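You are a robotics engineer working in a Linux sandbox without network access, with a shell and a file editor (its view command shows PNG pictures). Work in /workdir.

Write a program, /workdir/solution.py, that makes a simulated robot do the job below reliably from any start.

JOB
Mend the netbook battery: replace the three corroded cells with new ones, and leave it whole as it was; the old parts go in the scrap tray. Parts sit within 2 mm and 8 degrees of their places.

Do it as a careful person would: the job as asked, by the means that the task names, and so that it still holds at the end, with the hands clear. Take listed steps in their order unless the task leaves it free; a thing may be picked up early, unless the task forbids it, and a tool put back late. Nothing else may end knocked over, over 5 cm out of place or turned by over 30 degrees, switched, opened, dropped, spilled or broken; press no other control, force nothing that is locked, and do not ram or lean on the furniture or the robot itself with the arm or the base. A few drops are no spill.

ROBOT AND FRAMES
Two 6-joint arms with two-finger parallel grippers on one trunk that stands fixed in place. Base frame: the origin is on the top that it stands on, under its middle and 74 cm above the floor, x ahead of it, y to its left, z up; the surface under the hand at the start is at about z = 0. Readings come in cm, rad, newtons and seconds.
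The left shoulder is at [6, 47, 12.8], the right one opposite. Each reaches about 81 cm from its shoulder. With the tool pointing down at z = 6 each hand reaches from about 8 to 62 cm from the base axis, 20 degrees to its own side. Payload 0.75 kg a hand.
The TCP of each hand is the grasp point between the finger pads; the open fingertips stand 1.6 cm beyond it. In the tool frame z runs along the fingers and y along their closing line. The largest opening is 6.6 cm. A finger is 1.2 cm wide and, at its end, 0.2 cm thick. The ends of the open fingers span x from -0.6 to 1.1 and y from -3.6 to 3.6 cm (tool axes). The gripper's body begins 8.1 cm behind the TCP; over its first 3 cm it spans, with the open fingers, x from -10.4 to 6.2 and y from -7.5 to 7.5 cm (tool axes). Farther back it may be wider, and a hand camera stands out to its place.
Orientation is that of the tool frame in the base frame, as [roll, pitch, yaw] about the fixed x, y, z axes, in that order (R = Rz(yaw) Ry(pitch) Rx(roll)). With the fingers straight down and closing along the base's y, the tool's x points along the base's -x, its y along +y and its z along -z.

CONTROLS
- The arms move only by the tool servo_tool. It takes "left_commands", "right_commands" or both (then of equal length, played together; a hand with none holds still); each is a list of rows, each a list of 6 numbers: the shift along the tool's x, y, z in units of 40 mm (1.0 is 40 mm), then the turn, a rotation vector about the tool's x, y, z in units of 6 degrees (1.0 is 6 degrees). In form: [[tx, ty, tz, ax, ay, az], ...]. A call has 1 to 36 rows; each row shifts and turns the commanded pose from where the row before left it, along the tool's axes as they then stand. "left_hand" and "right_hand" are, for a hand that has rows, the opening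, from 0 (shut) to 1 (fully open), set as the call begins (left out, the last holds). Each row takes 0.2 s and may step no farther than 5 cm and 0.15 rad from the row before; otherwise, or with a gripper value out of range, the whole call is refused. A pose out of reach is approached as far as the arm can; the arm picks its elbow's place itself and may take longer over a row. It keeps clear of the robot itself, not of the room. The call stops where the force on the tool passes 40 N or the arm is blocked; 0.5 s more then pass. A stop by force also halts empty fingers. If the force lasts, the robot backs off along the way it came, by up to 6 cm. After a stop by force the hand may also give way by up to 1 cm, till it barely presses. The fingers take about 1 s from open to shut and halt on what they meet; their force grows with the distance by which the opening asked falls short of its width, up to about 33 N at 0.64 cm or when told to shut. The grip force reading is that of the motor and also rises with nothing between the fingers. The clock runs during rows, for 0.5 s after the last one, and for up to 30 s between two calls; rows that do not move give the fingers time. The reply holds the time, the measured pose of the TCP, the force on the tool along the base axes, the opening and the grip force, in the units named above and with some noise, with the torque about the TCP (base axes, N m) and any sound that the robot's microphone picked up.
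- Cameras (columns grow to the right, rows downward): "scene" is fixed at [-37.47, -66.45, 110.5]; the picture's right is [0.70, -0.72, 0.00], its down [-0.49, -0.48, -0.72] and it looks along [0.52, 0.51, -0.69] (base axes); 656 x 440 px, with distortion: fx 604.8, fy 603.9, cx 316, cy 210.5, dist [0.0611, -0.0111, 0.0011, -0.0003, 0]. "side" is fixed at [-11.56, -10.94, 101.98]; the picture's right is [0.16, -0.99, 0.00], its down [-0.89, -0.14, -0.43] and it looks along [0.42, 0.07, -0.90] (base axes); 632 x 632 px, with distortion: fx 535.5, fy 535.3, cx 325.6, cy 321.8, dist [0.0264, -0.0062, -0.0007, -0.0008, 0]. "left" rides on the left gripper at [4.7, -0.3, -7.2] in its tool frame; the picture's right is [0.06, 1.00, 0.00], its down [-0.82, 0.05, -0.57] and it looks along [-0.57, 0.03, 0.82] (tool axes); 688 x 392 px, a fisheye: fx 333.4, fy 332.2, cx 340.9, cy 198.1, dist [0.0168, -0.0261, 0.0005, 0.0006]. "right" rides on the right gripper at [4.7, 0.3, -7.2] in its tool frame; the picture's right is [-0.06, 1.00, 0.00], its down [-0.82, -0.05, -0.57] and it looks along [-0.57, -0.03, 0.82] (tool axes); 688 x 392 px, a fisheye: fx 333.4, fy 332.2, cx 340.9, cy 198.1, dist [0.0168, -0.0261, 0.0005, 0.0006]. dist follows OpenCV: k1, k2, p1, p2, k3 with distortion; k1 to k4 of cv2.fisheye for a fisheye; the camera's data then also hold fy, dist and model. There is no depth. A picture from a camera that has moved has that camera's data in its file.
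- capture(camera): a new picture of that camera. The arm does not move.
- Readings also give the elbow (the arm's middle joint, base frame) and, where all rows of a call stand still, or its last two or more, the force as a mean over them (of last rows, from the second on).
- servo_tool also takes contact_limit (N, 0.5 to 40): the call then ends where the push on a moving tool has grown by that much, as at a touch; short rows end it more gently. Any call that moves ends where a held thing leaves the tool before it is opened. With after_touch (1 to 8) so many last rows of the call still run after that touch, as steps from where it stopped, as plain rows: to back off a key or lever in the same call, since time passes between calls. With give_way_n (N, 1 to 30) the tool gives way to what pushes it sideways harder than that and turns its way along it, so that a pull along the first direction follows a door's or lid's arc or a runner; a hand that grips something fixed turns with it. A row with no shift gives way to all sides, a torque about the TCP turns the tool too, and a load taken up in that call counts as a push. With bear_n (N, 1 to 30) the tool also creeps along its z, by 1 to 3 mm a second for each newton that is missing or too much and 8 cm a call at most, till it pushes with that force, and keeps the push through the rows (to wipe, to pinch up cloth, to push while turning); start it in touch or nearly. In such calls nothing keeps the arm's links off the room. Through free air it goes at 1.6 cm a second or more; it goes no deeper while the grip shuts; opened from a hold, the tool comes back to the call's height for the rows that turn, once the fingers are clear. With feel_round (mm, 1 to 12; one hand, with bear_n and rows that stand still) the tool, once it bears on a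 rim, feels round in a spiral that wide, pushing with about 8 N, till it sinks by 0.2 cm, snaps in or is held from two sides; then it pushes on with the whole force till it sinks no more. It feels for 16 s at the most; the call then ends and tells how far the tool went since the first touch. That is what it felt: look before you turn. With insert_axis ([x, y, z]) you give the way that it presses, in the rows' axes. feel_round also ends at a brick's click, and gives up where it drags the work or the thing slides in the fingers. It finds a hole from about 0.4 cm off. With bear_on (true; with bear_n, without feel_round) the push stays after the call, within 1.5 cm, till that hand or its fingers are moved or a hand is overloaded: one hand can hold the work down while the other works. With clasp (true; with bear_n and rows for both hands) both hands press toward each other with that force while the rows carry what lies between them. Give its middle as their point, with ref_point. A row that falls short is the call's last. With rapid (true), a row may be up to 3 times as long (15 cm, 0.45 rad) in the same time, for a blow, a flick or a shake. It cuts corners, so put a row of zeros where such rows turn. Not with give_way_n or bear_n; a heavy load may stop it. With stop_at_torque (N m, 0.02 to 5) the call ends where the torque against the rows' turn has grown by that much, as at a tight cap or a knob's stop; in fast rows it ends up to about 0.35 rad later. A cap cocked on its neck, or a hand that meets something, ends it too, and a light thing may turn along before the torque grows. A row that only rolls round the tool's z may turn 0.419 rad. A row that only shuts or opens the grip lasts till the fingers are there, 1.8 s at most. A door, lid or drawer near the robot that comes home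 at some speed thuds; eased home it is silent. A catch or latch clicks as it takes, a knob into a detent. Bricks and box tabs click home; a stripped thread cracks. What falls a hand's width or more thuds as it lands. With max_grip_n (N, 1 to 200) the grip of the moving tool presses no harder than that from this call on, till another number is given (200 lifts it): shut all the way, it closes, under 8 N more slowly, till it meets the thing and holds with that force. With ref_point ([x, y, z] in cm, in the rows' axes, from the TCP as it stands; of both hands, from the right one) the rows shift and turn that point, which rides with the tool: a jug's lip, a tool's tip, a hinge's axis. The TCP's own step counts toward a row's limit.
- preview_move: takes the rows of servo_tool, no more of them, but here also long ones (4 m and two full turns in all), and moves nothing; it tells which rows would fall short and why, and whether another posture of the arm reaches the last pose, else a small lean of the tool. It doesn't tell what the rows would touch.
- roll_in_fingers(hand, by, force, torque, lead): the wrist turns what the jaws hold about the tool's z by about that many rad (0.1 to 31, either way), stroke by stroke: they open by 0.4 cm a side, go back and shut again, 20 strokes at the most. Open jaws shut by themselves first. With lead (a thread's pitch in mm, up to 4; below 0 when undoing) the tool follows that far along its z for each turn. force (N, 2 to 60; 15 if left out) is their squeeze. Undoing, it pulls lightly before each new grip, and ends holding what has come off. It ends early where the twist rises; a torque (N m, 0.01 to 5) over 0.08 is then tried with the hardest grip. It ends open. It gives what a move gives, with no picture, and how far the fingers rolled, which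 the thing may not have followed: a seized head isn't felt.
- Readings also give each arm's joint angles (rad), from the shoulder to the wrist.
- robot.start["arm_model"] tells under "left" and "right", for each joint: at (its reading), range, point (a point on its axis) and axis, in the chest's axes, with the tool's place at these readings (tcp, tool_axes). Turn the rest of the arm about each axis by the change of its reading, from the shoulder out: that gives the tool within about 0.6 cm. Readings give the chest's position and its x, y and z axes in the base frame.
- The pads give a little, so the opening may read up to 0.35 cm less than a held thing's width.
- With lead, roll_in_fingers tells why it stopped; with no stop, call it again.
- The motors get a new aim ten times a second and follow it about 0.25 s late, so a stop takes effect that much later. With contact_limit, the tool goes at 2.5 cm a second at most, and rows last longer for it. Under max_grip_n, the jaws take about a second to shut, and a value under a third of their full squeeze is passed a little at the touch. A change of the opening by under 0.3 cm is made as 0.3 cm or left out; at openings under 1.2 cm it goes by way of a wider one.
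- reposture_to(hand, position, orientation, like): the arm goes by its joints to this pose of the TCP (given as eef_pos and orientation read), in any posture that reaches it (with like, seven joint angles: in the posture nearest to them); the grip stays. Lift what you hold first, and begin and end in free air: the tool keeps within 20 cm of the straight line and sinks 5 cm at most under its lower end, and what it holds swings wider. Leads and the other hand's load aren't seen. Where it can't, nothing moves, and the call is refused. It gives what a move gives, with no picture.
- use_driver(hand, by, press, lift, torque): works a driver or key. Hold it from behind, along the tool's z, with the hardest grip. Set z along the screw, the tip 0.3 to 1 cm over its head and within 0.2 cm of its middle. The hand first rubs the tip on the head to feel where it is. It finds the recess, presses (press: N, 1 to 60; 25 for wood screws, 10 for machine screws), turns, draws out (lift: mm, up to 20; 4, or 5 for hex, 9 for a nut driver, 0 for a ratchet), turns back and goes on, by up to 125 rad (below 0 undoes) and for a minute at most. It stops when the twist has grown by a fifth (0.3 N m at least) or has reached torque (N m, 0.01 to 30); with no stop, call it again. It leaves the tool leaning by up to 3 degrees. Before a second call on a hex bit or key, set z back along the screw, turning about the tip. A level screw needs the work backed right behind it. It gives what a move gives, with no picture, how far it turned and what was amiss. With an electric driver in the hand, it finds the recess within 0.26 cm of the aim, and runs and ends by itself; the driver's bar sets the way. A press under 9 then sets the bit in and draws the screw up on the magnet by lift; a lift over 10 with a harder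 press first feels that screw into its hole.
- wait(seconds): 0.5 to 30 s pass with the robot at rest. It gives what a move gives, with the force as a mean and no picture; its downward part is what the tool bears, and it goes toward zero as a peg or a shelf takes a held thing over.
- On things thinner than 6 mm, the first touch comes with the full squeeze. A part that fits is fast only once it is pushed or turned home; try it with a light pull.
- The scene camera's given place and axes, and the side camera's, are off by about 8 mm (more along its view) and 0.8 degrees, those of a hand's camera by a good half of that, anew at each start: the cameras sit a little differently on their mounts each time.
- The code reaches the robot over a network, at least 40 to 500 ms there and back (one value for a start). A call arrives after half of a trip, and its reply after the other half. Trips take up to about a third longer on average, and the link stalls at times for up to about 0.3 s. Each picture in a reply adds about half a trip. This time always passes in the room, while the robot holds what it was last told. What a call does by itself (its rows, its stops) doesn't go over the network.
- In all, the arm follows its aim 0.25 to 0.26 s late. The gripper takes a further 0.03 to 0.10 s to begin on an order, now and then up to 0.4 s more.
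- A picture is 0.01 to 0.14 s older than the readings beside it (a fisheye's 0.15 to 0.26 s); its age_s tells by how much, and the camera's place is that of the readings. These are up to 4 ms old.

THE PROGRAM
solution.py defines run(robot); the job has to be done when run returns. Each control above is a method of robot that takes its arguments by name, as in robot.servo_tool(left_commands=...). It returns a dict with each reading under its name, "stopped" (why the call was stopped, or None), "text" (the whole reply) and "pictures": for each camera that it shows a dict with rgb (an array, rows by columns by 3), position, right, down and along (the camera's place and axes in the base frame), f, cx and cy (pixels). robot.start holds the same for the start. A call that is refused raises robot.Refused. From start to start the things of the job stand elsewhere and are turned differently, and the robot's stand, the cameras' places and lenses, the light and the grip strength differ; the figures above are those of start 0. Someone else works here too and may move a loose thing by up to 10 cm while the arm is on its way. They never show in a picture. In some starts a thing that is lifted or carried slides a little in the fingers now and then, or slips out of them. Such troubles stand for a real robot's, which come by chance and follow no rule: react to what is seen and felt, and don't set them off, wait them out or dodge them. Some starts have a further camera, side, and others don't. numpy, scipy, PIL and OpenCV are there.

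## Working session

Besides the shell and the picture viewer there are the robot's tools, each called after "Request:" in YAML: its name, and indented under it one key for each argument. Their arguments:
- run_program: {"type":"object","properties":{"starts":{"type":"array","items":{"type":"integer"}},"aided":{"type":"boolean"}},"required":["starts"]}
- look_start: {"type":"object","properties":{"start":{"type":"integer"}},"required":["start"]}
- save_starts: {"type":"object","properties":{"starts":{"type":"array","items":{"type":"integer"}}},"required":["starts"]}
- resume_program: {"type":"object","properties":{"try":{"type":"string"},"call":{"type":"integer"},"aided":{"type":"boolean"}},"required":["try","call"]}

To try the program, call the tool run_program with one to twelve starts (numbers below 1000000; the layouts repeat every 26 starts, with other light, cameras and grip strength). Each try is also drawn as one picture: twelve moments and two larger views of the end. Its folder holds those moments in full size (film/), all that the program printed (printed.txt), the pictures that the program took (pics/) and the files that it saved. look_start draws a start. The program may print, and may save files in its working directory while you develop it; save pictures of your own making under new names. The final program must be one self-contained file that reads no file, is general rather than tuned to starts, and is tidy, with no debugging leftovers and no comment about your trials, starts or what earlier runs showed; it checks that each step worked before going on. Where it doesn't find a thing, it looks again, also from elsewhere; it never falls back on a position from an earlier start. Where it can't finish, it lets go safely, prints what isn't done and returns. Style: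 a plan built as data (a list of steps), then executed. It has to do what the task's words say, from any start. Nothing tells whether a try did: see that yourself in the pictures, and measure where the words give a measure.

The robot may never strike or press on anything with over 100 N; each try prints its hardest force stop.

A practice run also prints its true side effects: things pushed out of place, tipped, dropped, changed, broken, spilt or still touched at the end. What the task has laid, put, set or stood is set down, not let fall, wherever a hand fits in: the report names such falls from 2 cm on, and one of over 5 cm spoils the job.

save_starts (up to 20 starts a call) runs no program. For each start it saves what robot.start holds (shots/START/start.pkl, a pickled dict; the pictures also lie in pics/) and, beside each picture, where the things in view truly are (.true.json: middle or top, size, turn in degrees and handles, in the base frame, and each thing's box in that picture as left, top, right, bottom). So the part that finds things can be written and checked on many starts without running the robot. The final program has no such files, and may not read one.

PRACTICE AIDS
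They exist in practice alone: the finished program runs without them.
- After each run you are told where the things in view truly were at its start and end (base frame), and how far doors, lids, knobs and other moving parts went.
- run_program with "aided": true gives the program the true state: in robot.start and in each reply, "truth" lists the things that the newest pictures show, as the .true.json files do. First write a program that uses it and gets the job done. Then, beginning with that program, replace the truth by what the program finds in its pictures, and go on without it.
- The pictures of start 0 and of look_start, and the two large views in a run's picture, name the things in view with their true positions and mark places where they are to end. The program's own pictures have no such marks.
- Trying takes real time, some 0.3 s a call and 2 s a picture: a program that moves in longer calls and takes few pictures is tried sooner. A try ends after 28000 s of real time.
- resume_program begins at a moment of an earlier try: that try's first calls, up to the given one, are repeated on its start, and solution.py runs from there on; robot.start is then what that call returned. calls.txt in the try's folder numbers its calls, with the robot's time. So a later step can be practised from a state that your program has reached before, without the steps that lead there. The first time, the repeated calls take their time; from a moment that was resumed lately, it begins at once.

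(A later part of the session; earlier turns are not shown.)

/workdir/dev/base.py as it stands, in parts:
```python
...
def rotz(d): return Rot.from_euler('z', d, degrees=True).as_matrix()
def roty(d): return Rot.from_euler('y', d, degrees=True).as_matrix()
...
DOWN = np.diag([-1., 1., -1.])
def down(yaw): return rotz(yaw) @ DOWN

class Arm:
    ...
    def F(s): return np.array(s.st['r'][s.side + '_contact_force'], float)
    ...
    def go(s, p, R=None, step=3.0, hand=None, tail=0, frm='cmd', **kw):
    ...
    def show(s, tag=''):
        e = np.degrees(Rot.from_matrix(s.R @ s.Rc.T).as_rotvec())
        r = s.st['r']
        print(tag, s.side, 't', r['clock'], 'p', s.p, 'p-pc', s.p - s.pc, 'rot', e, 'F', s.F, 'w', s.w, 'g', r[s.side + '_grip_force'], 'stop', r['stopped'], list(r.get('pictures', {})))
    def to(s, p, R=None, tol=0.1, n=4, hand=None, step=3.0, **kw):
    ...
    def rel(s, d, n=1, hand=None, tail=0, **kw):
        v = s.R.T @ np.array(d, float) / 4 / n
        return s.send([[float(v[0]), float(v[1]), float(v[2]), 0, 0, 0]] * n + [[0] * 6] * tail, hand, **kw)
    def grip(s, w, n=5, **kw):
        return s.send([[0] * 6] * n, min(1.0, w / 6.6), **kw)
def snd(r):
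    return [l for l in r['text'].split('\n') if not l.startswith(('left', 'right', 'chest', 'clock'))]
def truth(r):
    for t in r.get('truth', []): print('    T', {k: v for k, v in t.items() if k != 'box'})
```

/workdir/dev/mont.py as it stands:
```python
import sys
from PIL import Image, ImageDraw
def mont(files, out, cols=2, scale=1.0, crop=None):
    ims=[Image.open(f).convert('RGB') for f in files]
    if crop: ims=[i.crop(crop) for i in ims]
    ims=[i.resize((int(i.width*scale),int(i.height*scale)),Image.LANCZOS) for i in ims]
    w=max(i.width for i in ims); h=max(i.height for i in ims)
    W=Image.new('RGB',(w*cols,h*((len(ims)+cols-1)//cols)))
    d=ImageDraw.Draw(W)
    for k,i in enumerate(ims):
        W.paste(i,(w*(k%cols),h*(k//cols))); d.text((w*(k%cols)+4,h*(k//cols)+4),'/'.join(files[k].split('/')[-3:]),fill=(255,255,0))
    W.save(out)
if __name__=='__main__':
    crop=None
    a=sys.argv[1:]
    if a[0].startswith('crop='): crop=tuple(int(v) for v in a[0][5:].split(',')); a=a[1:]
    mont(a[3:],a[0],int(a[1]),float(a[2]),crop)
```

Request:
run_program:
  starts: [0]
  aided: true

```text
start 0: the program ran to its end; ended at 26 s after 25 calls; force stops 0; side effects: pack case was pushed out of place; pack lid is still touched; picture: runs/004_start0/film.png
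truly, at the start (base frame, cm): green cell middle [36.2, 26.8, 0.9], turned 53.0 degrees; green cell middle [17.1, 20.0, 0.9], turned -59.0 degrees; green cell middle [17.7, 31.1, 0.9], turned -153.0 degrees; battery lid middle [25.6, 18.0, 2.2], turned -90.0 degrees; scrap tray top [25.5, -5.8, 0.4], turned -118.0 degrees; cell rest middle [27.6, 41.5, 0.7], turned -90.0 degrees; battery case middle [25.6, 18.0, 1.4], turned -90.0 degrees; battery leaflet middle [56.0, 8.8, 13.3], turned -94.0 degrees
truly, at the end (base frame, cm): green cell middle [17.1, 20.0, 0.9], turned -59.0 degrees; green cell middle [17.7, 31.1, 0.9], turned -153.0 degrees; battery lid middle [25.7, 18.4, 5.4], turned -90.0 degrees; scrap tray top [25.5, -5.8, 0.4], turned -118.0 degrees; battery case middle [25.7, 18.4, 4.6], turned -90.0 degrees; cell rest middle [27.6, 41.5, 0.7], turned -90.0 degrees; scrap tray middle [25.5, -5.8, 1.2], turned -118.0 degrees; battery leaflet middle [56.0, 8.8, 13.3], turned -94.0 degrees

up left t 23.2 p [25.47 18.26  5.51] p-pc [-0.13  0.26  2.31] rot [1.2  0.84 0.23] F [  2.   -2.  -10.9] w 3.52 g 32.4 stop None []
[]
up left t 24.4 p [25.39 18.35  6.17] p-pc [-0.21  0.35  2.97] rot [1.2  0.84 0.23] F [  1.8  -1.3 -11.3] w 3.52 g 33.2 stop None []
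[]
    T {'name': 'green cell', 'centre': [36.2, 26.8, 0.9], 'size': [6.5, 1.8, 1.8], 'yaw': 53.0, 'tilt': 0, 'foot_top_z': [0.0, 1.8]}
    T {'name': 'green cell', 'centre': [17.1, 20.0, 0.9], 'size': [6.5, 1.8, 1.8], 'yaw': -59.0, 'tilt': 0, 'foot_top_z': [0.0, 1.8]}
    T {'name': 'green cell', 'centre': [17.7, 31.1, 0.9], 'size': [6.5, 1.8, 1.8], 'yaw': -153.0, 'tilt': 0, 'foot_top_z': [0.0, 1.8]}
    T {'name': 'battery lid', 'centre': [25.7, 18.4, 5.4], 'size': [22.2, 3.6, 2.5], 'yaw': -90.0, 'tilt': 1, 'foot_top_z': [3.9, 6.8]}
    T {'name': 'scrap tray', 'top': [25.5, -5.8, 0.4], 'size': [10.0, 12.0], 'yaw': -118.0}
    T {'name': 'battery case', 'centre': [25.7, 18.4, 4.6], 'size': [27.2, 3.6, 2.8], 'yaw': -90.0, 'tilt': 1, 'foot_top_z': [2.9, 6.2]}
    T {'name': 'cell rest', 'centre': [27.6, 41.5, 0.7], 'size': [8.0, 13.0, 1.3], 'yaw': -90.0, 'tilt': 0, 'foot_top_z': [0.0, 1.3]}
    T {'name': 'scrap tray', 'centre': [25.5, -5.8, 1.2], 'size': [11.0, 13.0, 2.4], 'yaw': -118.0, 'tilt': 0, 'foot_top_z': [0.0, 2.4]}
    T {'name': 'battery leaflet', 'centre': [56.0, 8.8, 13.3], 'size': [42.0, 19.3, 26.5], 'yaw': -94.0, 'tilt': 0, 'foot_top_z': [0.0, 26.5]}
    T {'name': 'green cell', 'centre': [17.1, 20.0, 0.9], 'size': [6.5, 1.8, 1.8], 'yaw': -59.0, 'tilt': 0, 'foot_top_z': [0.0, 1.8]}
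    T {'name': 'green cell', 'centre': [17.7, 31.1, 0.9], 'size': [6.5, 1.8, 1.8], 'yaw': -153.0, 'tilt': 0, 'foot_top_z': [0.0, 1.8]}
    T {'name': 'battery lid', 'centre': [25.7, 18.4, 5.4], 'size': [22.2, 3.6, 2.5], 'yaw': -90.0, 'tilt': 1, 'foot_top_z': [3.9, 6.9]}
    T {'name': 'scrap tray', 'top': [25.5, -5.8, 0.4], 'size': [10.0, 12.0], 'yaw': -118.0}
    T {'name': 'battery case', 'centre': [25.7, 18.4, 4.6], 'size': [27.2, 3.6, 2.8], 'yaw': -90.0, 'tilt': 1, 'foot_top_z': [2.9, 6.2]}
    T {'name': 'cell rest', 'centre': [27.6, 41.5, 0.7], 'size': [8.0, 13.0, 1.3], 'yaw': -90.0, 'tilt': 0, 'foot_top_z': [0.0, 1.3]}
    T {'name': 'scrap tray', 'centre': [25.5, -5.8, 1.2], 'size': [11.0, 13.0, 2.4], 'yaw': -118.0, 'tilt': 0, 'foot_top_z': [0.0, 2.4]}
    T {'name': 'battery leaflet', 'centre': [56.0, 8.8, 13.3], 'size': [42.0, 19.3, 26.5], 'yaw': -94.0, 'tilt': 0, 'foot_top_z': [0.0, 26.5]}
```

```bash
cd /workdir; cat > dev/e3.py <<'EOF'
def run(robot):
    st = {'r': robot.start}
    L = Arm(robot, 'left', st); Rr = Arm(robot, 'right', st)
    R = rotz(90) @ roty(-35) @ DOWN
    tip = np.array([25.6, 5.6, 0.9])
    Rr.to([25.6, -8, 16], R, hand=0.0, n=1); Rr.show('over')
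    robot.capture(camera='right')
    Rr.to(tip + [0, 0, 4] - R[:, 2] * 1.6, R); Rr.show('over')
    robot.capture(camera='right')
    Rr.to(tip + [0, 0, 1.5] - R[:, 2] * 1.6, R); Rr.show('over')
    robot.capture(camera='right')
    L.to([25.6, 14, 12], rotz(90) @ roty(15) @ DOWN); L.show('case')
    robot.capture(camera='left')
    robot.capture(camera='side'); robot.capture(camera='scene')
EOF
cat dev/base.py dev/e3.py > solution.py
```

```text
(no output)
```

Request:
run_program:
  starts: [0]
  aided: true

```text
start 0: the program ran to its end; ended at 21 s after 19 calls; force stops 0; side effects: none; picture: runs/005_start0/film.png
truly, at the start (base frame, cm): green cell middle [36.2, 26.8, 0.9], turned 53.0 degrees; green cell middle [17.1, 20.0, 0.9], turned -59.0 degrees; green cell middle [17.7, 31.1, 0.9], turned -153.0 degrees; battery lid middle [25.6, 18.0, 2.2], turned -90.0 degrees; scrap tray top [25.5, -5.8, 0.4], turned -118.0 degrees; cell rest middle [27.6, 41.5, 0.7], turned -90.0 degrees; battery case middle [25.6, 18.0, 1.4], turned -90.0 degrees; battery leaflet middle [56.0, 8.8, 13.3], turned -94.0 degrees
truly, at the end (base frame, cm): green cell middle [36.2, 26.8, 0.9], turned 53.0 degrees; green cell middle [17.1, 20.0, 0.9], turned -59.0 degrees; green cell middle [17.7, 31.1, 0.9], turned -153.0 degrees; battery lid middle [25.6, 18.0, 2.2], turned -90.0 degrees; scrap tray top [25.5, -5.8, 0.4], turned -118.0 degrees; scrap tray middle [25.5, -5.8, 1.2], turned -118.0 degrees; battery case middle [25.6, 18.0, 1.4], turned -90.0 degrees; cell rest middle [27.6, 41.5, 0.7], turned -90.0 degrees; battery leaflet middle [56.0, 8.8, 13.3], turned -94.0 degrees
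over right t 3.7 p [25.21 -8.69 15.45] p-pc [-0.39 -0.69 -0.55] rot [-1.48 -0.17 -0.13] F [-4.7 -6.8 -0.7] w 0.0 g 24.3 stop None []
over right t 9.1 p [25.53  4.56  6.04] p-pc [-0.07 -0.12 -0.17] rot [-0.39 -0.08  0.05] F [ 3.4  9.6 -6.3] w 0.0 g 24.7 stop None []
over right t 13.3 p [25.48  4.57  3.39] p-pc [-0.12 -0.11 -0.32] rot [-0.57  0.17  0.11] F [-4.6 -8.1  0.4] w 0.0 g 24.7 stop None []
case left t 20.1 p [25.45 14.   11.86] p-pc [-0.15  0.   -0.14] rot [ 0.39  0.31 -0.09] F [-0.7  1.8  0.6] w 6.6 g 0.2 stop None []
```

```bash
cd /workdir; R=$(ls -d runs/* | tail -1); cat $R/printed.txt; python3 dev/mont.py view/a.png 2 1.3 $(ls $R/pics/*.png | grep -v /000_)
```

```text
over right t 3.7 p [25.21 -8.69 15.45] p-pc [-0.39 -0.69 -0.55] rot [-1.48 -0.17 -0.13] F [-4.7 -6.8 -0.7] w 0.0 g 24.3 stop None []
over right t 9.1 p [25.53  4.56  6.04] p-pc [-0.07 -0.12 -0.17] rot [-0.39 -0.08  0.05] F [ 3.4  9.6 -6.3] w 0.0 g 24.7 stop None []
over right t 13.3 p [25.48  4.57  3.39] p-pc [-0.12 -0.11 -0.32] rot [-0.57  0.17  0.11] F [-4.6 -8.1  0.4] w 0.0 g 24.7 stop None []
case left t 20.1 p [25.45 14.   11.86] p-pc [-0.15  0.   -0.14] rot [ 0.39  0.31 -0.09] F [-0.7  1.8  0.6] w 6.6 g 0.2 stop None []
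```

View /workdir/view/a.png

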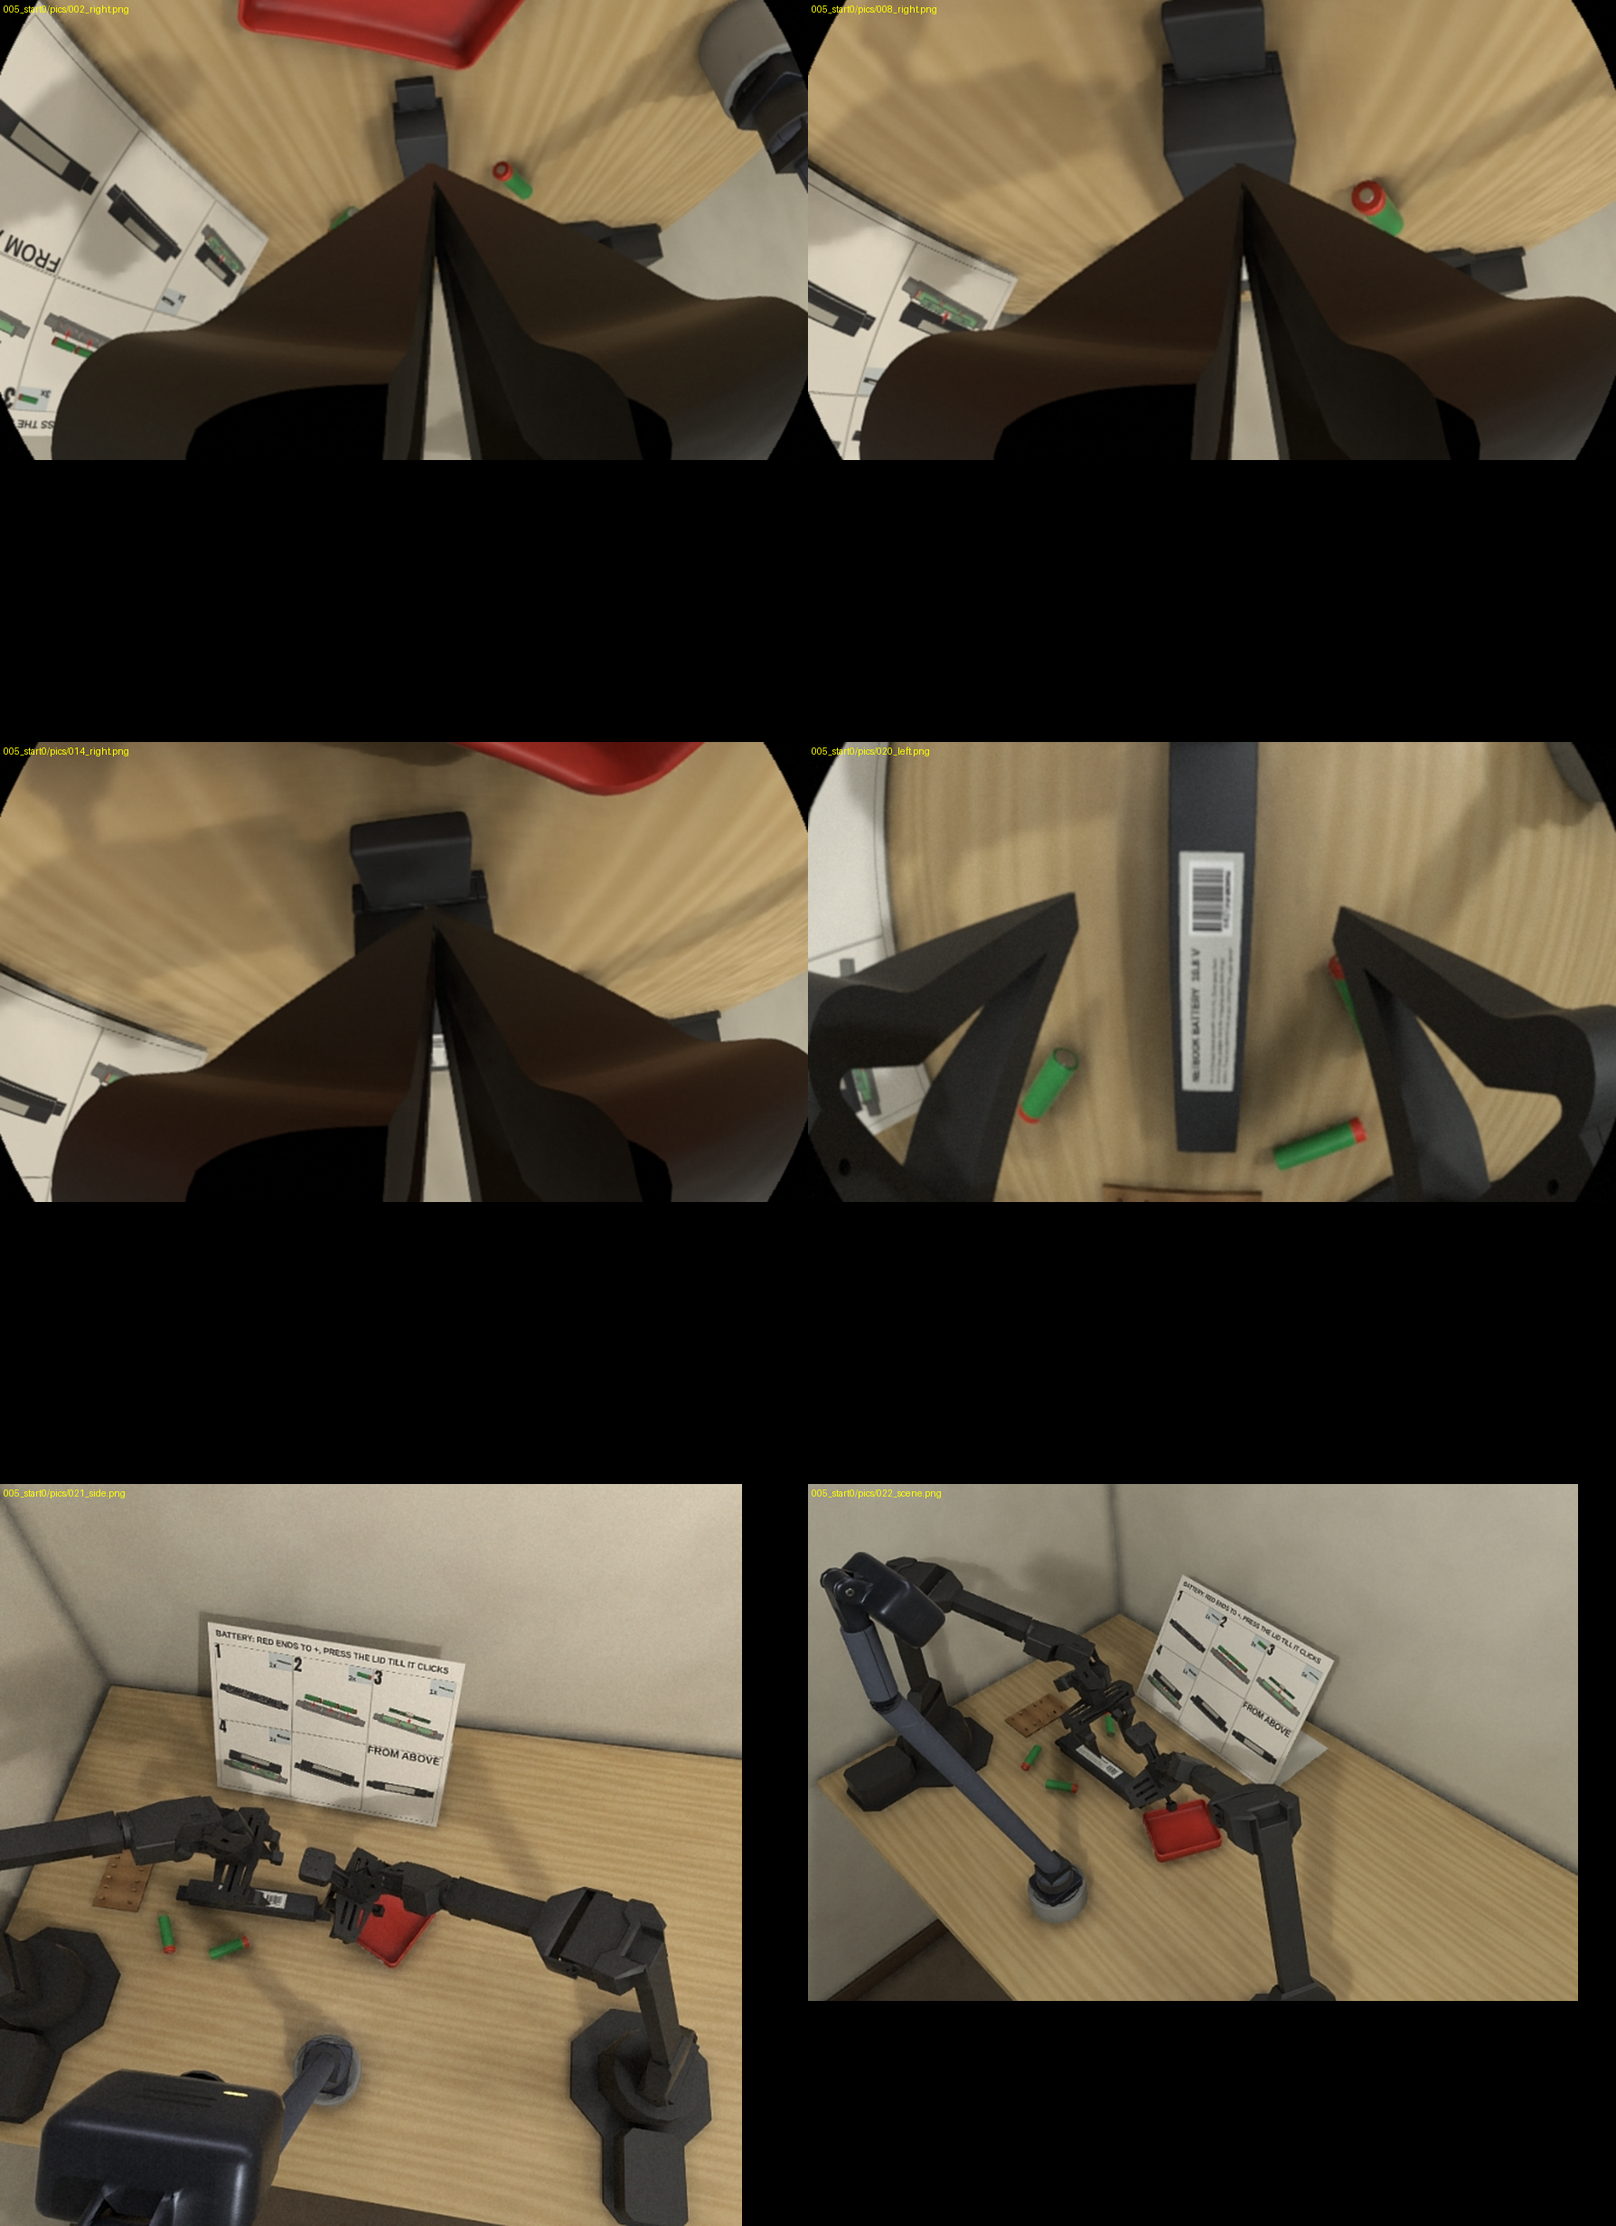

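```bash
cd /workdir; cat > dev/e4.py <<'EOF'
def run(robot):
    st = {'r': robot.start}
    L = Arm(robot, 'left', st); Rr = Arm(robot, 'right', st)
    for i in range(6):
        r = Rr.rel([0, 0, -0.7], n=1); Rr.show('down')
        if Rr.F[2] > 28: break
    robot.capture(camera='right')
    R = rotz(90) @ roty(15) @ DOWN
    L.to([25.6, 13, 3.1], R); L.show('case')
    robot.capture(camera='left')
    r = L.grip(0); L.show('grip'); print(snd(r))
    for i in range(8):
        r = L.rel([0, 0, 0.6], n=2); L.show('up'); print(snd(r), Rr.p, Rr.F)
        if i % 2: truth({'truth': [t for t in robot.capture(camera='left')['truth'] if 'battery' in t['name'] and 'leaf' not in t['name']]})
    r = robot.capture(camera='side')
EOF
cat dev/base.py dev/e4.py > solution.py
```

```text
(no output)
```

Request:
resume_program:
  try: "005_start0"
  call: 16
  aided: true

```text
start 0: the program ran to its end; ended at 43 s after 24 calls; force stops 0; side effects: pack case was pushed out of place; pack case is still touched; pack lid is still touched; picture: runs/006_start0/film.png
truly, at the start (base frame, cm): green cell middle [36.2, 26.8, 0.9], turned 53.0 degrees; green cell middle [17.1, 20.0, 0.9], turned -59.0 degrees; green cell middle [17.7, 31.1, 0.9], turned -153.0 degrees; battery lid middle [25.6, 18.0, 2.2], turned -90.0 degrees; scrap tray top [25.5, -5.8, 0.4], turned -118.0 degrees; cell rest middle [27.6, 41.5, 0.7], turned -90.0 degrees; battery case middle [25.6, 18.0, 1.4], turned -90.0 degrees; battery leaflet middle [56.0, 8.8, 13.3], turned -94.0 degrees
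truly, at the end (base frame, cm): green cell middle [17.1, 20.0, 0.9], turned -59.0 degrees; green cell middle [17.7, 31.1, 0.9], turned -153.0 degrees; battery lid middle [24.8, 19.2, 6.8], turned -91.0 degrees; scrap tray top [25.5, -5.8, 0.4], turned -118.0 degrees; battery case middle [24.9, 19.5, 6.0], turned -91.0 degrees; scrap tray middle [25.5, -5.8, 1.2], turned -118.0 degrees; cell rest middle [27.6, 41.5, 0.7], turned -90.0 degrees; battery leaflet middle [56.0, 8.8, 13.3], turned -94.0 degrees
3.6 g 33.2 stop None []
[]
up left t 32.5 p [25.81 13.15  3.02] p-pc [ 0.21  0.15 -0.08] rot [-0.13  0.09  1.  ] F [ 2.7 -3.1 -7.3] w 3.59 g 32.3 stop None []
[] [26.05  5.91  2.37] [-1.2 -2.2 20.7]
up left t 33.7 p [25.57 13.27  3.11] p-pc [-0.03  0.27  0.01] rot [0.61 0.87 1.08] F [  2.2  -2.4 -12.7] w 3.58 g 32.6 stop None []
[] [25.86  6.02  2.39] [-1.9 -0.7 20.9]
    T {'name': 'battery lid', 'centre': [25.1, 19.2, 2.3], 'size': [22.2, 3.6, 2.5], 'yaw': -87.0, 'tilt': 1, 'foot_top_z': [0.9, 3.7]}
    T {'name': 'battery case', 'centre': [25.1, 19.2, 1.5], 'size': [27.2, 3.6, 2.8], 'yaw': -87.0, 'tilt': 1, 'foot_top_z': [0.0, 3.1]}
up left t 35.2 p [25.47 13.3   3.19] p-pc [-0.13  0.3   0.09] rot [1.07 1.04 1.04] F [  5.2 -10.2 -18.4] w 3.58 g 33.1 stop None []
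[] [25.75  6.06  2.39] [-1.9 -1.6 20.8]
up left t 36.6 p [25.23 13.38  3.42] p-pc [-0.37  0.38  0.32] rot [1.57 1.61 0.9 ] F [  5.2 -10.2 -20.3] w 3.58 g 33.0 stop None []
[] [25.46  6.21  2.4 ] [-3.  -1.2 21.3]
    T {'name': 'battery lid', 'centre': [24.8, 19.3, 3.0], 'size': [22.2, 3.6, 2.5], 'yaw': -87.0, 'tilt': 3, 'foot_top_z': [1.1, 4.9]}
    T {'name': 'battery case', 'centre': [24.8, 19.4, 2.2], 'size': [27.2, 3.6, 2.8], 'yaw': -87.0, 'tilt': 3, 'foot_top_z': [0.0, 4.4]}
up left t 38.2 p [25.   13.48  3.83] p-pc [-0.6   0.48  0.73] rot [1.97 1.95 1.  ] F [  6.8 -12.3 -24.1] w 3.54 g 32.6 stop None []
[] [25.21  6.36  2.46] [-2.1  1.  20.4]
up left t 39.4 p [24.91 13.49  4.33] p-pc [-0.69  0.49  1.23] rot [2.08 1.95 0.94] F [  6.4 -12.8 -24.8] w 3.52 g 33.1 stop None []
[] [25.02  6.52  2.54] [-1.8  4.1 21.2]
    T {'name': 'battery lid', 'centre': [24.8, 19.3, 4.6], 'size': [22.2, 3.6, 2.5], 'yaw': -89.0, 'tilt': 11, 'foot_top_z': [1.4, 7.9]}
    T {'name': 'battery case', 'centre': [24.8, 19.4, 3.9], 'size': [27.2, 3.6, 2.8], 'yaw': -89.0, 'tilt': 11, 'foot_top_z': [0.0, 7.8]}
up left t 40.9 p [24.87 13.45  4.72] p-pc [-0.73  0.45  1.62] rot [2.25 2.06 0.92] F [  6.6 -14.  -26.4] w 3.5 g 33.0 stop None []
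[] [24.92  6.59  2.59] [-2.6  3.9 19.8]
up left t 42.0 p [24.74 13.71  5.38] p-pc [-0.86  0.71  2.28] rot [2.49 2.   0.42] F [  5.5 -10.8 -23.9] w 3.49 g 33.5 stop None []
[] [24.82  6.61  2.49] [-2.1  4.1 18.8]
    T {'name': 'battery lid', 'centre': [24.8, 19.2, 6.7], 'size': [22.2, 3.6, 2.5], 'yaw': -91.0, 'tilt': 20, 'foot_top_z': [1.7, 11.7]}
    T {'name': 'battery case', 'centre': [24.9, 19.5, 5.9], 'size': [27.2, 3.6, 2.8], 'yaw': -91.0, 'tilt': 20, 'foot_top_z': [0.0, 11.9]}
```

```bash
cd /workdir; R=$(ls -d runs/* | tail -1); cat $R/printed.txt; python3 dev/mont.py view/a.png 2 1 $(ls $R/pics/*.png | grep -v /000_ | tail -7 | head -6)
```

```text
down right t 21.1 p [25.6   4.73  3.11] p-pc [ 0.01  0.14 -0.32] rot [ 0.29 -0.05  0.2 ] F [-0.4 -2.   4.5] w 0.0 g 24.5 stop None []
down right t 22.1 p [25.69  4.84  2.4 ] p-pc [ 0.1   0.25 -1.03] rot [ 0.4  -0.05  0.14] F [-2.  -2.2  5.3] w 0.0 g 24.3 stop None []
down right t 23.1 p [25.82  5.09  2.38] p-pc [ 0.23  0.5  -1.05] rot [ 1.2  -0.38  0.02] F [-0.1 -1.2 10.6] w 0.0 g 25.0 stop None []
down right t 24.2 p [25.92  5.32  2.38] p-pc [ 0.33  0.73 -1.05] rot [ 2.18 -0.56 -0.06] F [ 0.3 -0.8 14. ] w 0.0 g 24.7 stop None []
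down right t 25.2 p [26.04  5.54  2.36] p-pc [ 0.45  0.95 -1.07] rot [ 3.1  -0.79 -0.18] F [-0.3 -3.  19.1] w 0.0 g 24.8 stop None []
down right t 26.1 p [26.11  5.78  2.36] p-pc [ 0.52  1.19 -1.07] rot [ 3.9  -1.18 -0.09] F [-1.3 -3.8 24.7] w 0.0 g 24.5 stop None []
case left t 28.8 p [25.65 12.99  3.12] p-pc [ 0.05 -0.01  0.02] rot [-0.13 -0.2  -0.13] F [ 0.9 -0.5  3. ] w 6.6 g 0.1 stop None []
grip left t 31.4 p [25.84 13.12  3.01] p-pc [ 0.24  0.12 -0.09] rot [-0.18 -0.09  0.64] F [-1.2  2.8  3.1] w 3.6 g 33.2 stop None []
[]
up left t 32.5 p [25.81 13.15  3.02] p-pc [ 0.21  0.15 -0.08] rot [-0.13  0.09  1.  ] F [ 2.7 -3.1 -7.3] w 3.59 g 32.3 stop None []
[] [26.05  5.91  2.37] [-1.2 -2.2 20.7]
up left t 33.7 p [25.57 13.27  3.11] p-pc [-0.03  0.27  0.01] rot [0.61 0.87 1.08] F [  2.2  -2.4 -12.7] w 3.58 g 32.6 stop None []
[] [25.86  6.02  2.39] [-1.9 -0.7 20.9]
    T {'name': 'battery lid', 'centre': [25.1, 19.2, 2.3], 'size': [22.2, 3.6, 2.5], 'yaw': -87.0, 'tilt': 1, 'foot_top_z': [0.9, 3.7]}
    T {'name': 'battery case', 'centre': [25.1, 19.2, 1.5], 'size': [27.2, 3.6, 2.8], 'yaw': -87.0, 'tilt': 1, 'foot_top_z': [0.0, 3.1]}
up left t 35.2 p [25.47 13.3   3.19] p-pc [-0.13  0.3   0.09] rot [1.07 1.04 1.04] F [  5.2 -10.2 -18.4] w 3.58 g 33.1 stop None []
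[] [25.75  6.06  2.39] [-1.9 -1.6 20.8]
up left t 36.6 p [25.23 13.38  3.42] p-pc [-0.37  0.38  0.32] rot [1.57 1.61 0.9 ] F [  5.2 -10.2 -20.3] w 3.58 g 33.0 stop None []
[] [25.46  6.21  2.4 ] [-3.  -1.2 21.3]
    T {'name': 'battery lid', 'centre': [24.8, 19.3, 3.0], 'size': [22.2, 3.6, 2.5], 'yaw': -87.0, 'tilt': 3, 'foot_top_z': [1.1, 4.9]}
    T {'name': 'battery case', 'centre': [24.8, 19.4, 2.2], 'size': [27.2, 3.6, 2.8], 'yaw': -87.0, 'tilt': 3, 'foot_top_z': [0.0, 4.4]}
up left t 38.2 p [25.   13.48  3.83] p-pc [-0.6   0.48  0.73] rot [1.97 1.95 1.  ] F [  6.8 -12.3 -24.1] w 3.54 g 32.6 stop None []
[] [25.21  6.36  2.46] [-2.1  1.  20.4]
up left t 39.4 p [24.91 13.49  4.33] p-pc [-0.69  0.49  1.23] rot [2.08 1.95 0.94] F [  6.4 -12.8 -24.8] w 3.52 g 33.1 stop None []
[] [25.02  6.52  2.54] [-1.8  4.1 21.2]
    T {'name': 'battery lid', 'centre': [24.8, 19.3, 4.6], 'size': [22.2, 3.6, 2.5], 'yaw': -89.0, 'tilt': 11, 'foot_top_z': [1.4, 7.9]}
    T {'name': 'battery case', 'centre': [24.8, 19.4, 3.9], 'size': [27.2, 3.6, 2.8], 'yaw': -89.0, 'tilt': 11, 'foot_top_z': [0.0, 7.8]}
up left t 40.9 p [24.87 13.45  4.72] p-pc [-0.73  0.45  1.62] rot [2.25 2.06 0.92] F [  6.6 -14.  -26.4] w 3.5 g 33.0 stop None []
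[] [24.92  6.59  2.59] [-2.6  3.9 19.8]
up left t 42.0 p [24.74 13.71  5.38] p-pc [-0.86  0.71  2.28] rot [2.49 2.   0.42] F [  5.5 -10.8 -23.9] w 3.49 g 33.5 stop None []
[] [24.82  6.61  2.49] [-2.1  4.1 18.8]
    T {'name': 'battery lid', 'centre': [24.8, 19.2, 6.7], 'size': [22.2, 3.6, 2.5], 'yaw': -91.0, 'tilt': 20, 'foot_top_z': [1.7, 11.7]}
    T {'name': 'battery case', 'centre': [24.9, 19.5, 5.9], 'size': [27.2, 3.6, 2.8], 'yaw': -91.0, 'tilt': 20, 'foot_top_z': [0.0, 11.9]}
```

View /workdir/view/a.png

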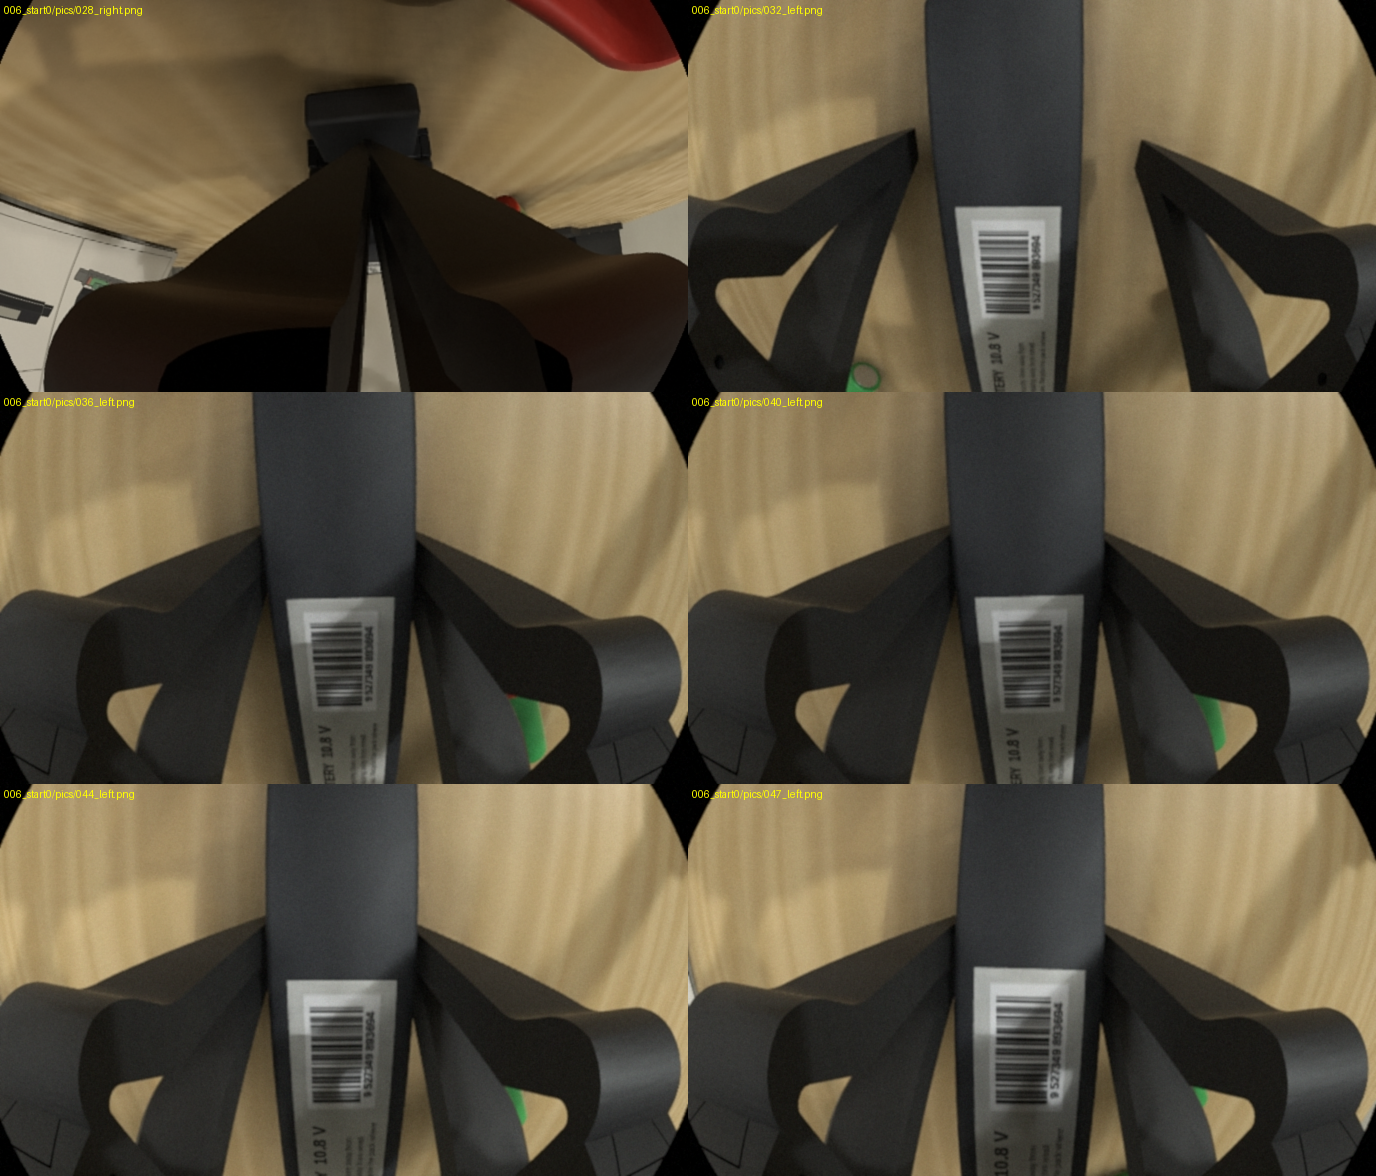

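```bash
cd /workdir; cat > dev/logger.py <<'EOF'
class Logged:
    def __init__(s, robot):
        s._r = robot; s.start = robot.start; s.Refused = robot.Refused; s.n = 0
        s._f = open('log.pkl', 'wb'); s._put('start', {}, robot.start)
    def _put(s, name, kw, r):
        r = dict(r)
        if 'pictures' in r:
            r['pictures'] = {c: {**p, 'rgb': cv2.imencode('.png', np.ascontiguousarray(p['rgb']))[1]} for c, p in r['pictures'].items()}
        pickle.dump((name, kw, r), s._f); s._f.flush()
    def __getattr__(s, name):
        def f(**kw):
            r = getattr(s._r, name)(**kw); s.n += 1; s._put(name, kw, r); return r
        return f
EOF
cat > dev/e5.py <<'EOF'
def run(robot):
    robot = Logged(robot)
    st = {'r': robot.start}
    rng = np.random.default_rng(0)
    L = Arm(robot, 'left', st); Rr = Arm(robot, 'right', st)
    for p, R in [([25.6, 18, 12], down(90)), ([25.6, 10, 9], down(90)), ([25.6, 26, 9], down(-90)), ([20, 30, 10], down(0))]:
        L.go(p, R, tail=2)
        robot.capture(camera='left')
        for i in range(14):
            L.go(np.array(p) + rng.uniform(-1, 1, 3) * rng.choice([0.5, 1.2]), Rot.from_rotvec(rng.uniform(-.03, .03, 3)).as_matrix() @ R, tail=int(rng.choice([0, 2, 4])))
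            if p[0] > 21 and i < 8: robot.capture(camera='left')
    L.go([30, 36, 20], down(0))
    R = rotz(90) @ roty(-35) @ DOWN; p = [25.6, 0, 10]
    Rr.go([25.6, -8, 16], R); Rr.go(p, R)
    for i in range(14):
        Rr.go(np.array(p) + rng.uniform(-1, 1, 3), Rot.from_rotvec(rng.uniform(-.03, .03, 3)).as_matrix() @ R, tail=int(rng.choice([0, 2, 4])))
EOF
cat dev/base.py dev/logger.py dev/e5.py > solution.py
```

```text
(no output)
```

Request:
run_program:
  starts: [0,26,52]
  aided: true

```text
start 0: the program ran to its end; ended at 125 s after 105 calls; force stops 0; side effects: none; picture: runs/007_start0/film.png
truly, at the start (base frame, cm): green cell middle [36.2, 26.8, 0.9], turned 53.0 degrees; green cell middle [17.1, 20.0, 0.9], turned -59.0 degrees; green cell middle [17.7, 31.1, 0.9], turned -153.0 degrees; battery lid middle [25.6, 18.0, 2.2], turned -90.0 degrees; scrap tray top [25.5, -5.8, 0.4], turned -118.0 degrees; cell rest middle [27.6, 41.5, 0.7], turned -90.0 degrees; battery case middle [25.6, 18.0, 1.4], turned -90.0 degrees; battery leaflet middle [56.0, 8.8, 13.3], turned -94.0 degrees
truly, at the end (base frame, cm): green cell middle [36.2, 26.8, 0.9], turned 53.0 degrees; green cell middle [17.1, 20.0, 0.9], turned -59.0 degrees; green cell middle [17.7, 31.1, 0.9], turned -153.0 degrees; battery lid middle [25.6, 18.0, 2.2], turned -90.0 degrees; scrap tray top [25.5, -5.8, 0.4], turned -118.0 degrees; scrap tray middle [25.5, -5.8, 1.2], turned -118.0 degrees; battery case middle [25.6, 18.0, 1.4], turned -90.0 degrees; cell rest middle [27.6, 41.5, 0.7], turned -90.0 degrees; battery leaflet middle [56.0, 8.8, 13.3], turned -94.0 degrees

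start 26: the program ran to its end; ended at 123 s after 105 calls; force stops 0; side effects: none; picture: runs/007_start26/film.png
truly, at the start (base frame, cm): green cell middle [36.2, 26.8, 0.9], turned 53.0 degrees; green cell middle [17.1, 20.0, 0.9], turned -59.0 degrees; green cell middle [17.7, 31.1, 0.9], turned -153.0 degrees; battery lid middle [25.6, 18.0, 2.2], turned -90.0 degrees; scrap tray top [25.5, -5.8, 0.4], turned -118.0 degrees; scrap tray middle [25.5, -5.8, 1.2], turned -118.0 degrees; battery case middle [25.6, 18.0, 1.4], turned -90.0 degrees; battery leaflet middle [56.0, 8.8, 13.3], turned -94.0 degrees; cell rest middle [27.6, 41.5, 0.7], turned -90.0 degrees
truly, at the end (base frame, cm): green cell middle [36.2, 26.8, 0.9], turned 53.0 degrees; green cell middle [17.1, 20.0, 0.9], turned -59.0 degrees; green cell middle [17.7, 31.1, 0.9], turned -153.0 degrees; battery lid middle [25.6, 18.0, 2.2], turned -90.0 degrees; scrap tray top [25.5, -5.8, 0.4], turned -118.0 degrees; scrap tray middle [25.5, -5.8, 1.2], turned -118.0 degrees; battery case middle [25.6, 18.0, 1.4], turned -90.0 degrees; cell rest middle [27.6, 41.5, 0.7], turned -90.0 degrees; battery leaflet middle [56.0, 8.8, 13.3], turned -94.0 degrees

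start 52: the program ran to its end; ended at 104 s after 105 calls; force stops 0; side effects: none; picture: runs/007_start52/film.png
truly, at the start (base frame, cm): green cell middle [36.2, 26.8, 0.9], turned 53.0 degrees; green cell middle [17.1, 20.0, 0.9], turned -59.0 degrees; green cell middle [17.7, 31.1, 0.9], turned -153.0 degrees; battery lid middle [25.6, 18.0, 2.2], turned -90.0 degrees; scrap tray top [25.5, -5.8, 0.4], turned -118.0 degrees; cell rest middle [27.6, 41.5, 0.7], turned -90.0 degrees; battery case middle [25.6, 18.0, 1.4], turned -90.0 degrees; battery leaflet middle [56.0, 8.8, 13.3], turned -94.0 degrees
truly, at the end (base frame, cm): green cell middle [36.2, 26.8, 0.9], turned 53.0 degrees; green cell middle [17.1, 20.0, 0.9], turned -59.0 degrees; green cell middle [17.7, 31.1, 0.9], turned -153.0 degrees; battery lid middle [25.6, 18.0, 2.2], turned -90.0 degrees; scrap tray top [25.5, -5.8, 0.4], turned -118.0 degrees; scrap tray middle [25.5, -5.8, 1.2], turned -118.0 degrees; battery case middle [25.6, 18.0, 1.4], turned -90.0 degrees; cell rest middle [27.6, 41.5, 0.7], turned -90.0 degrees; battery leaflet middle [56.0, 8.8, 13.3], turned -94.0 degrees
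```

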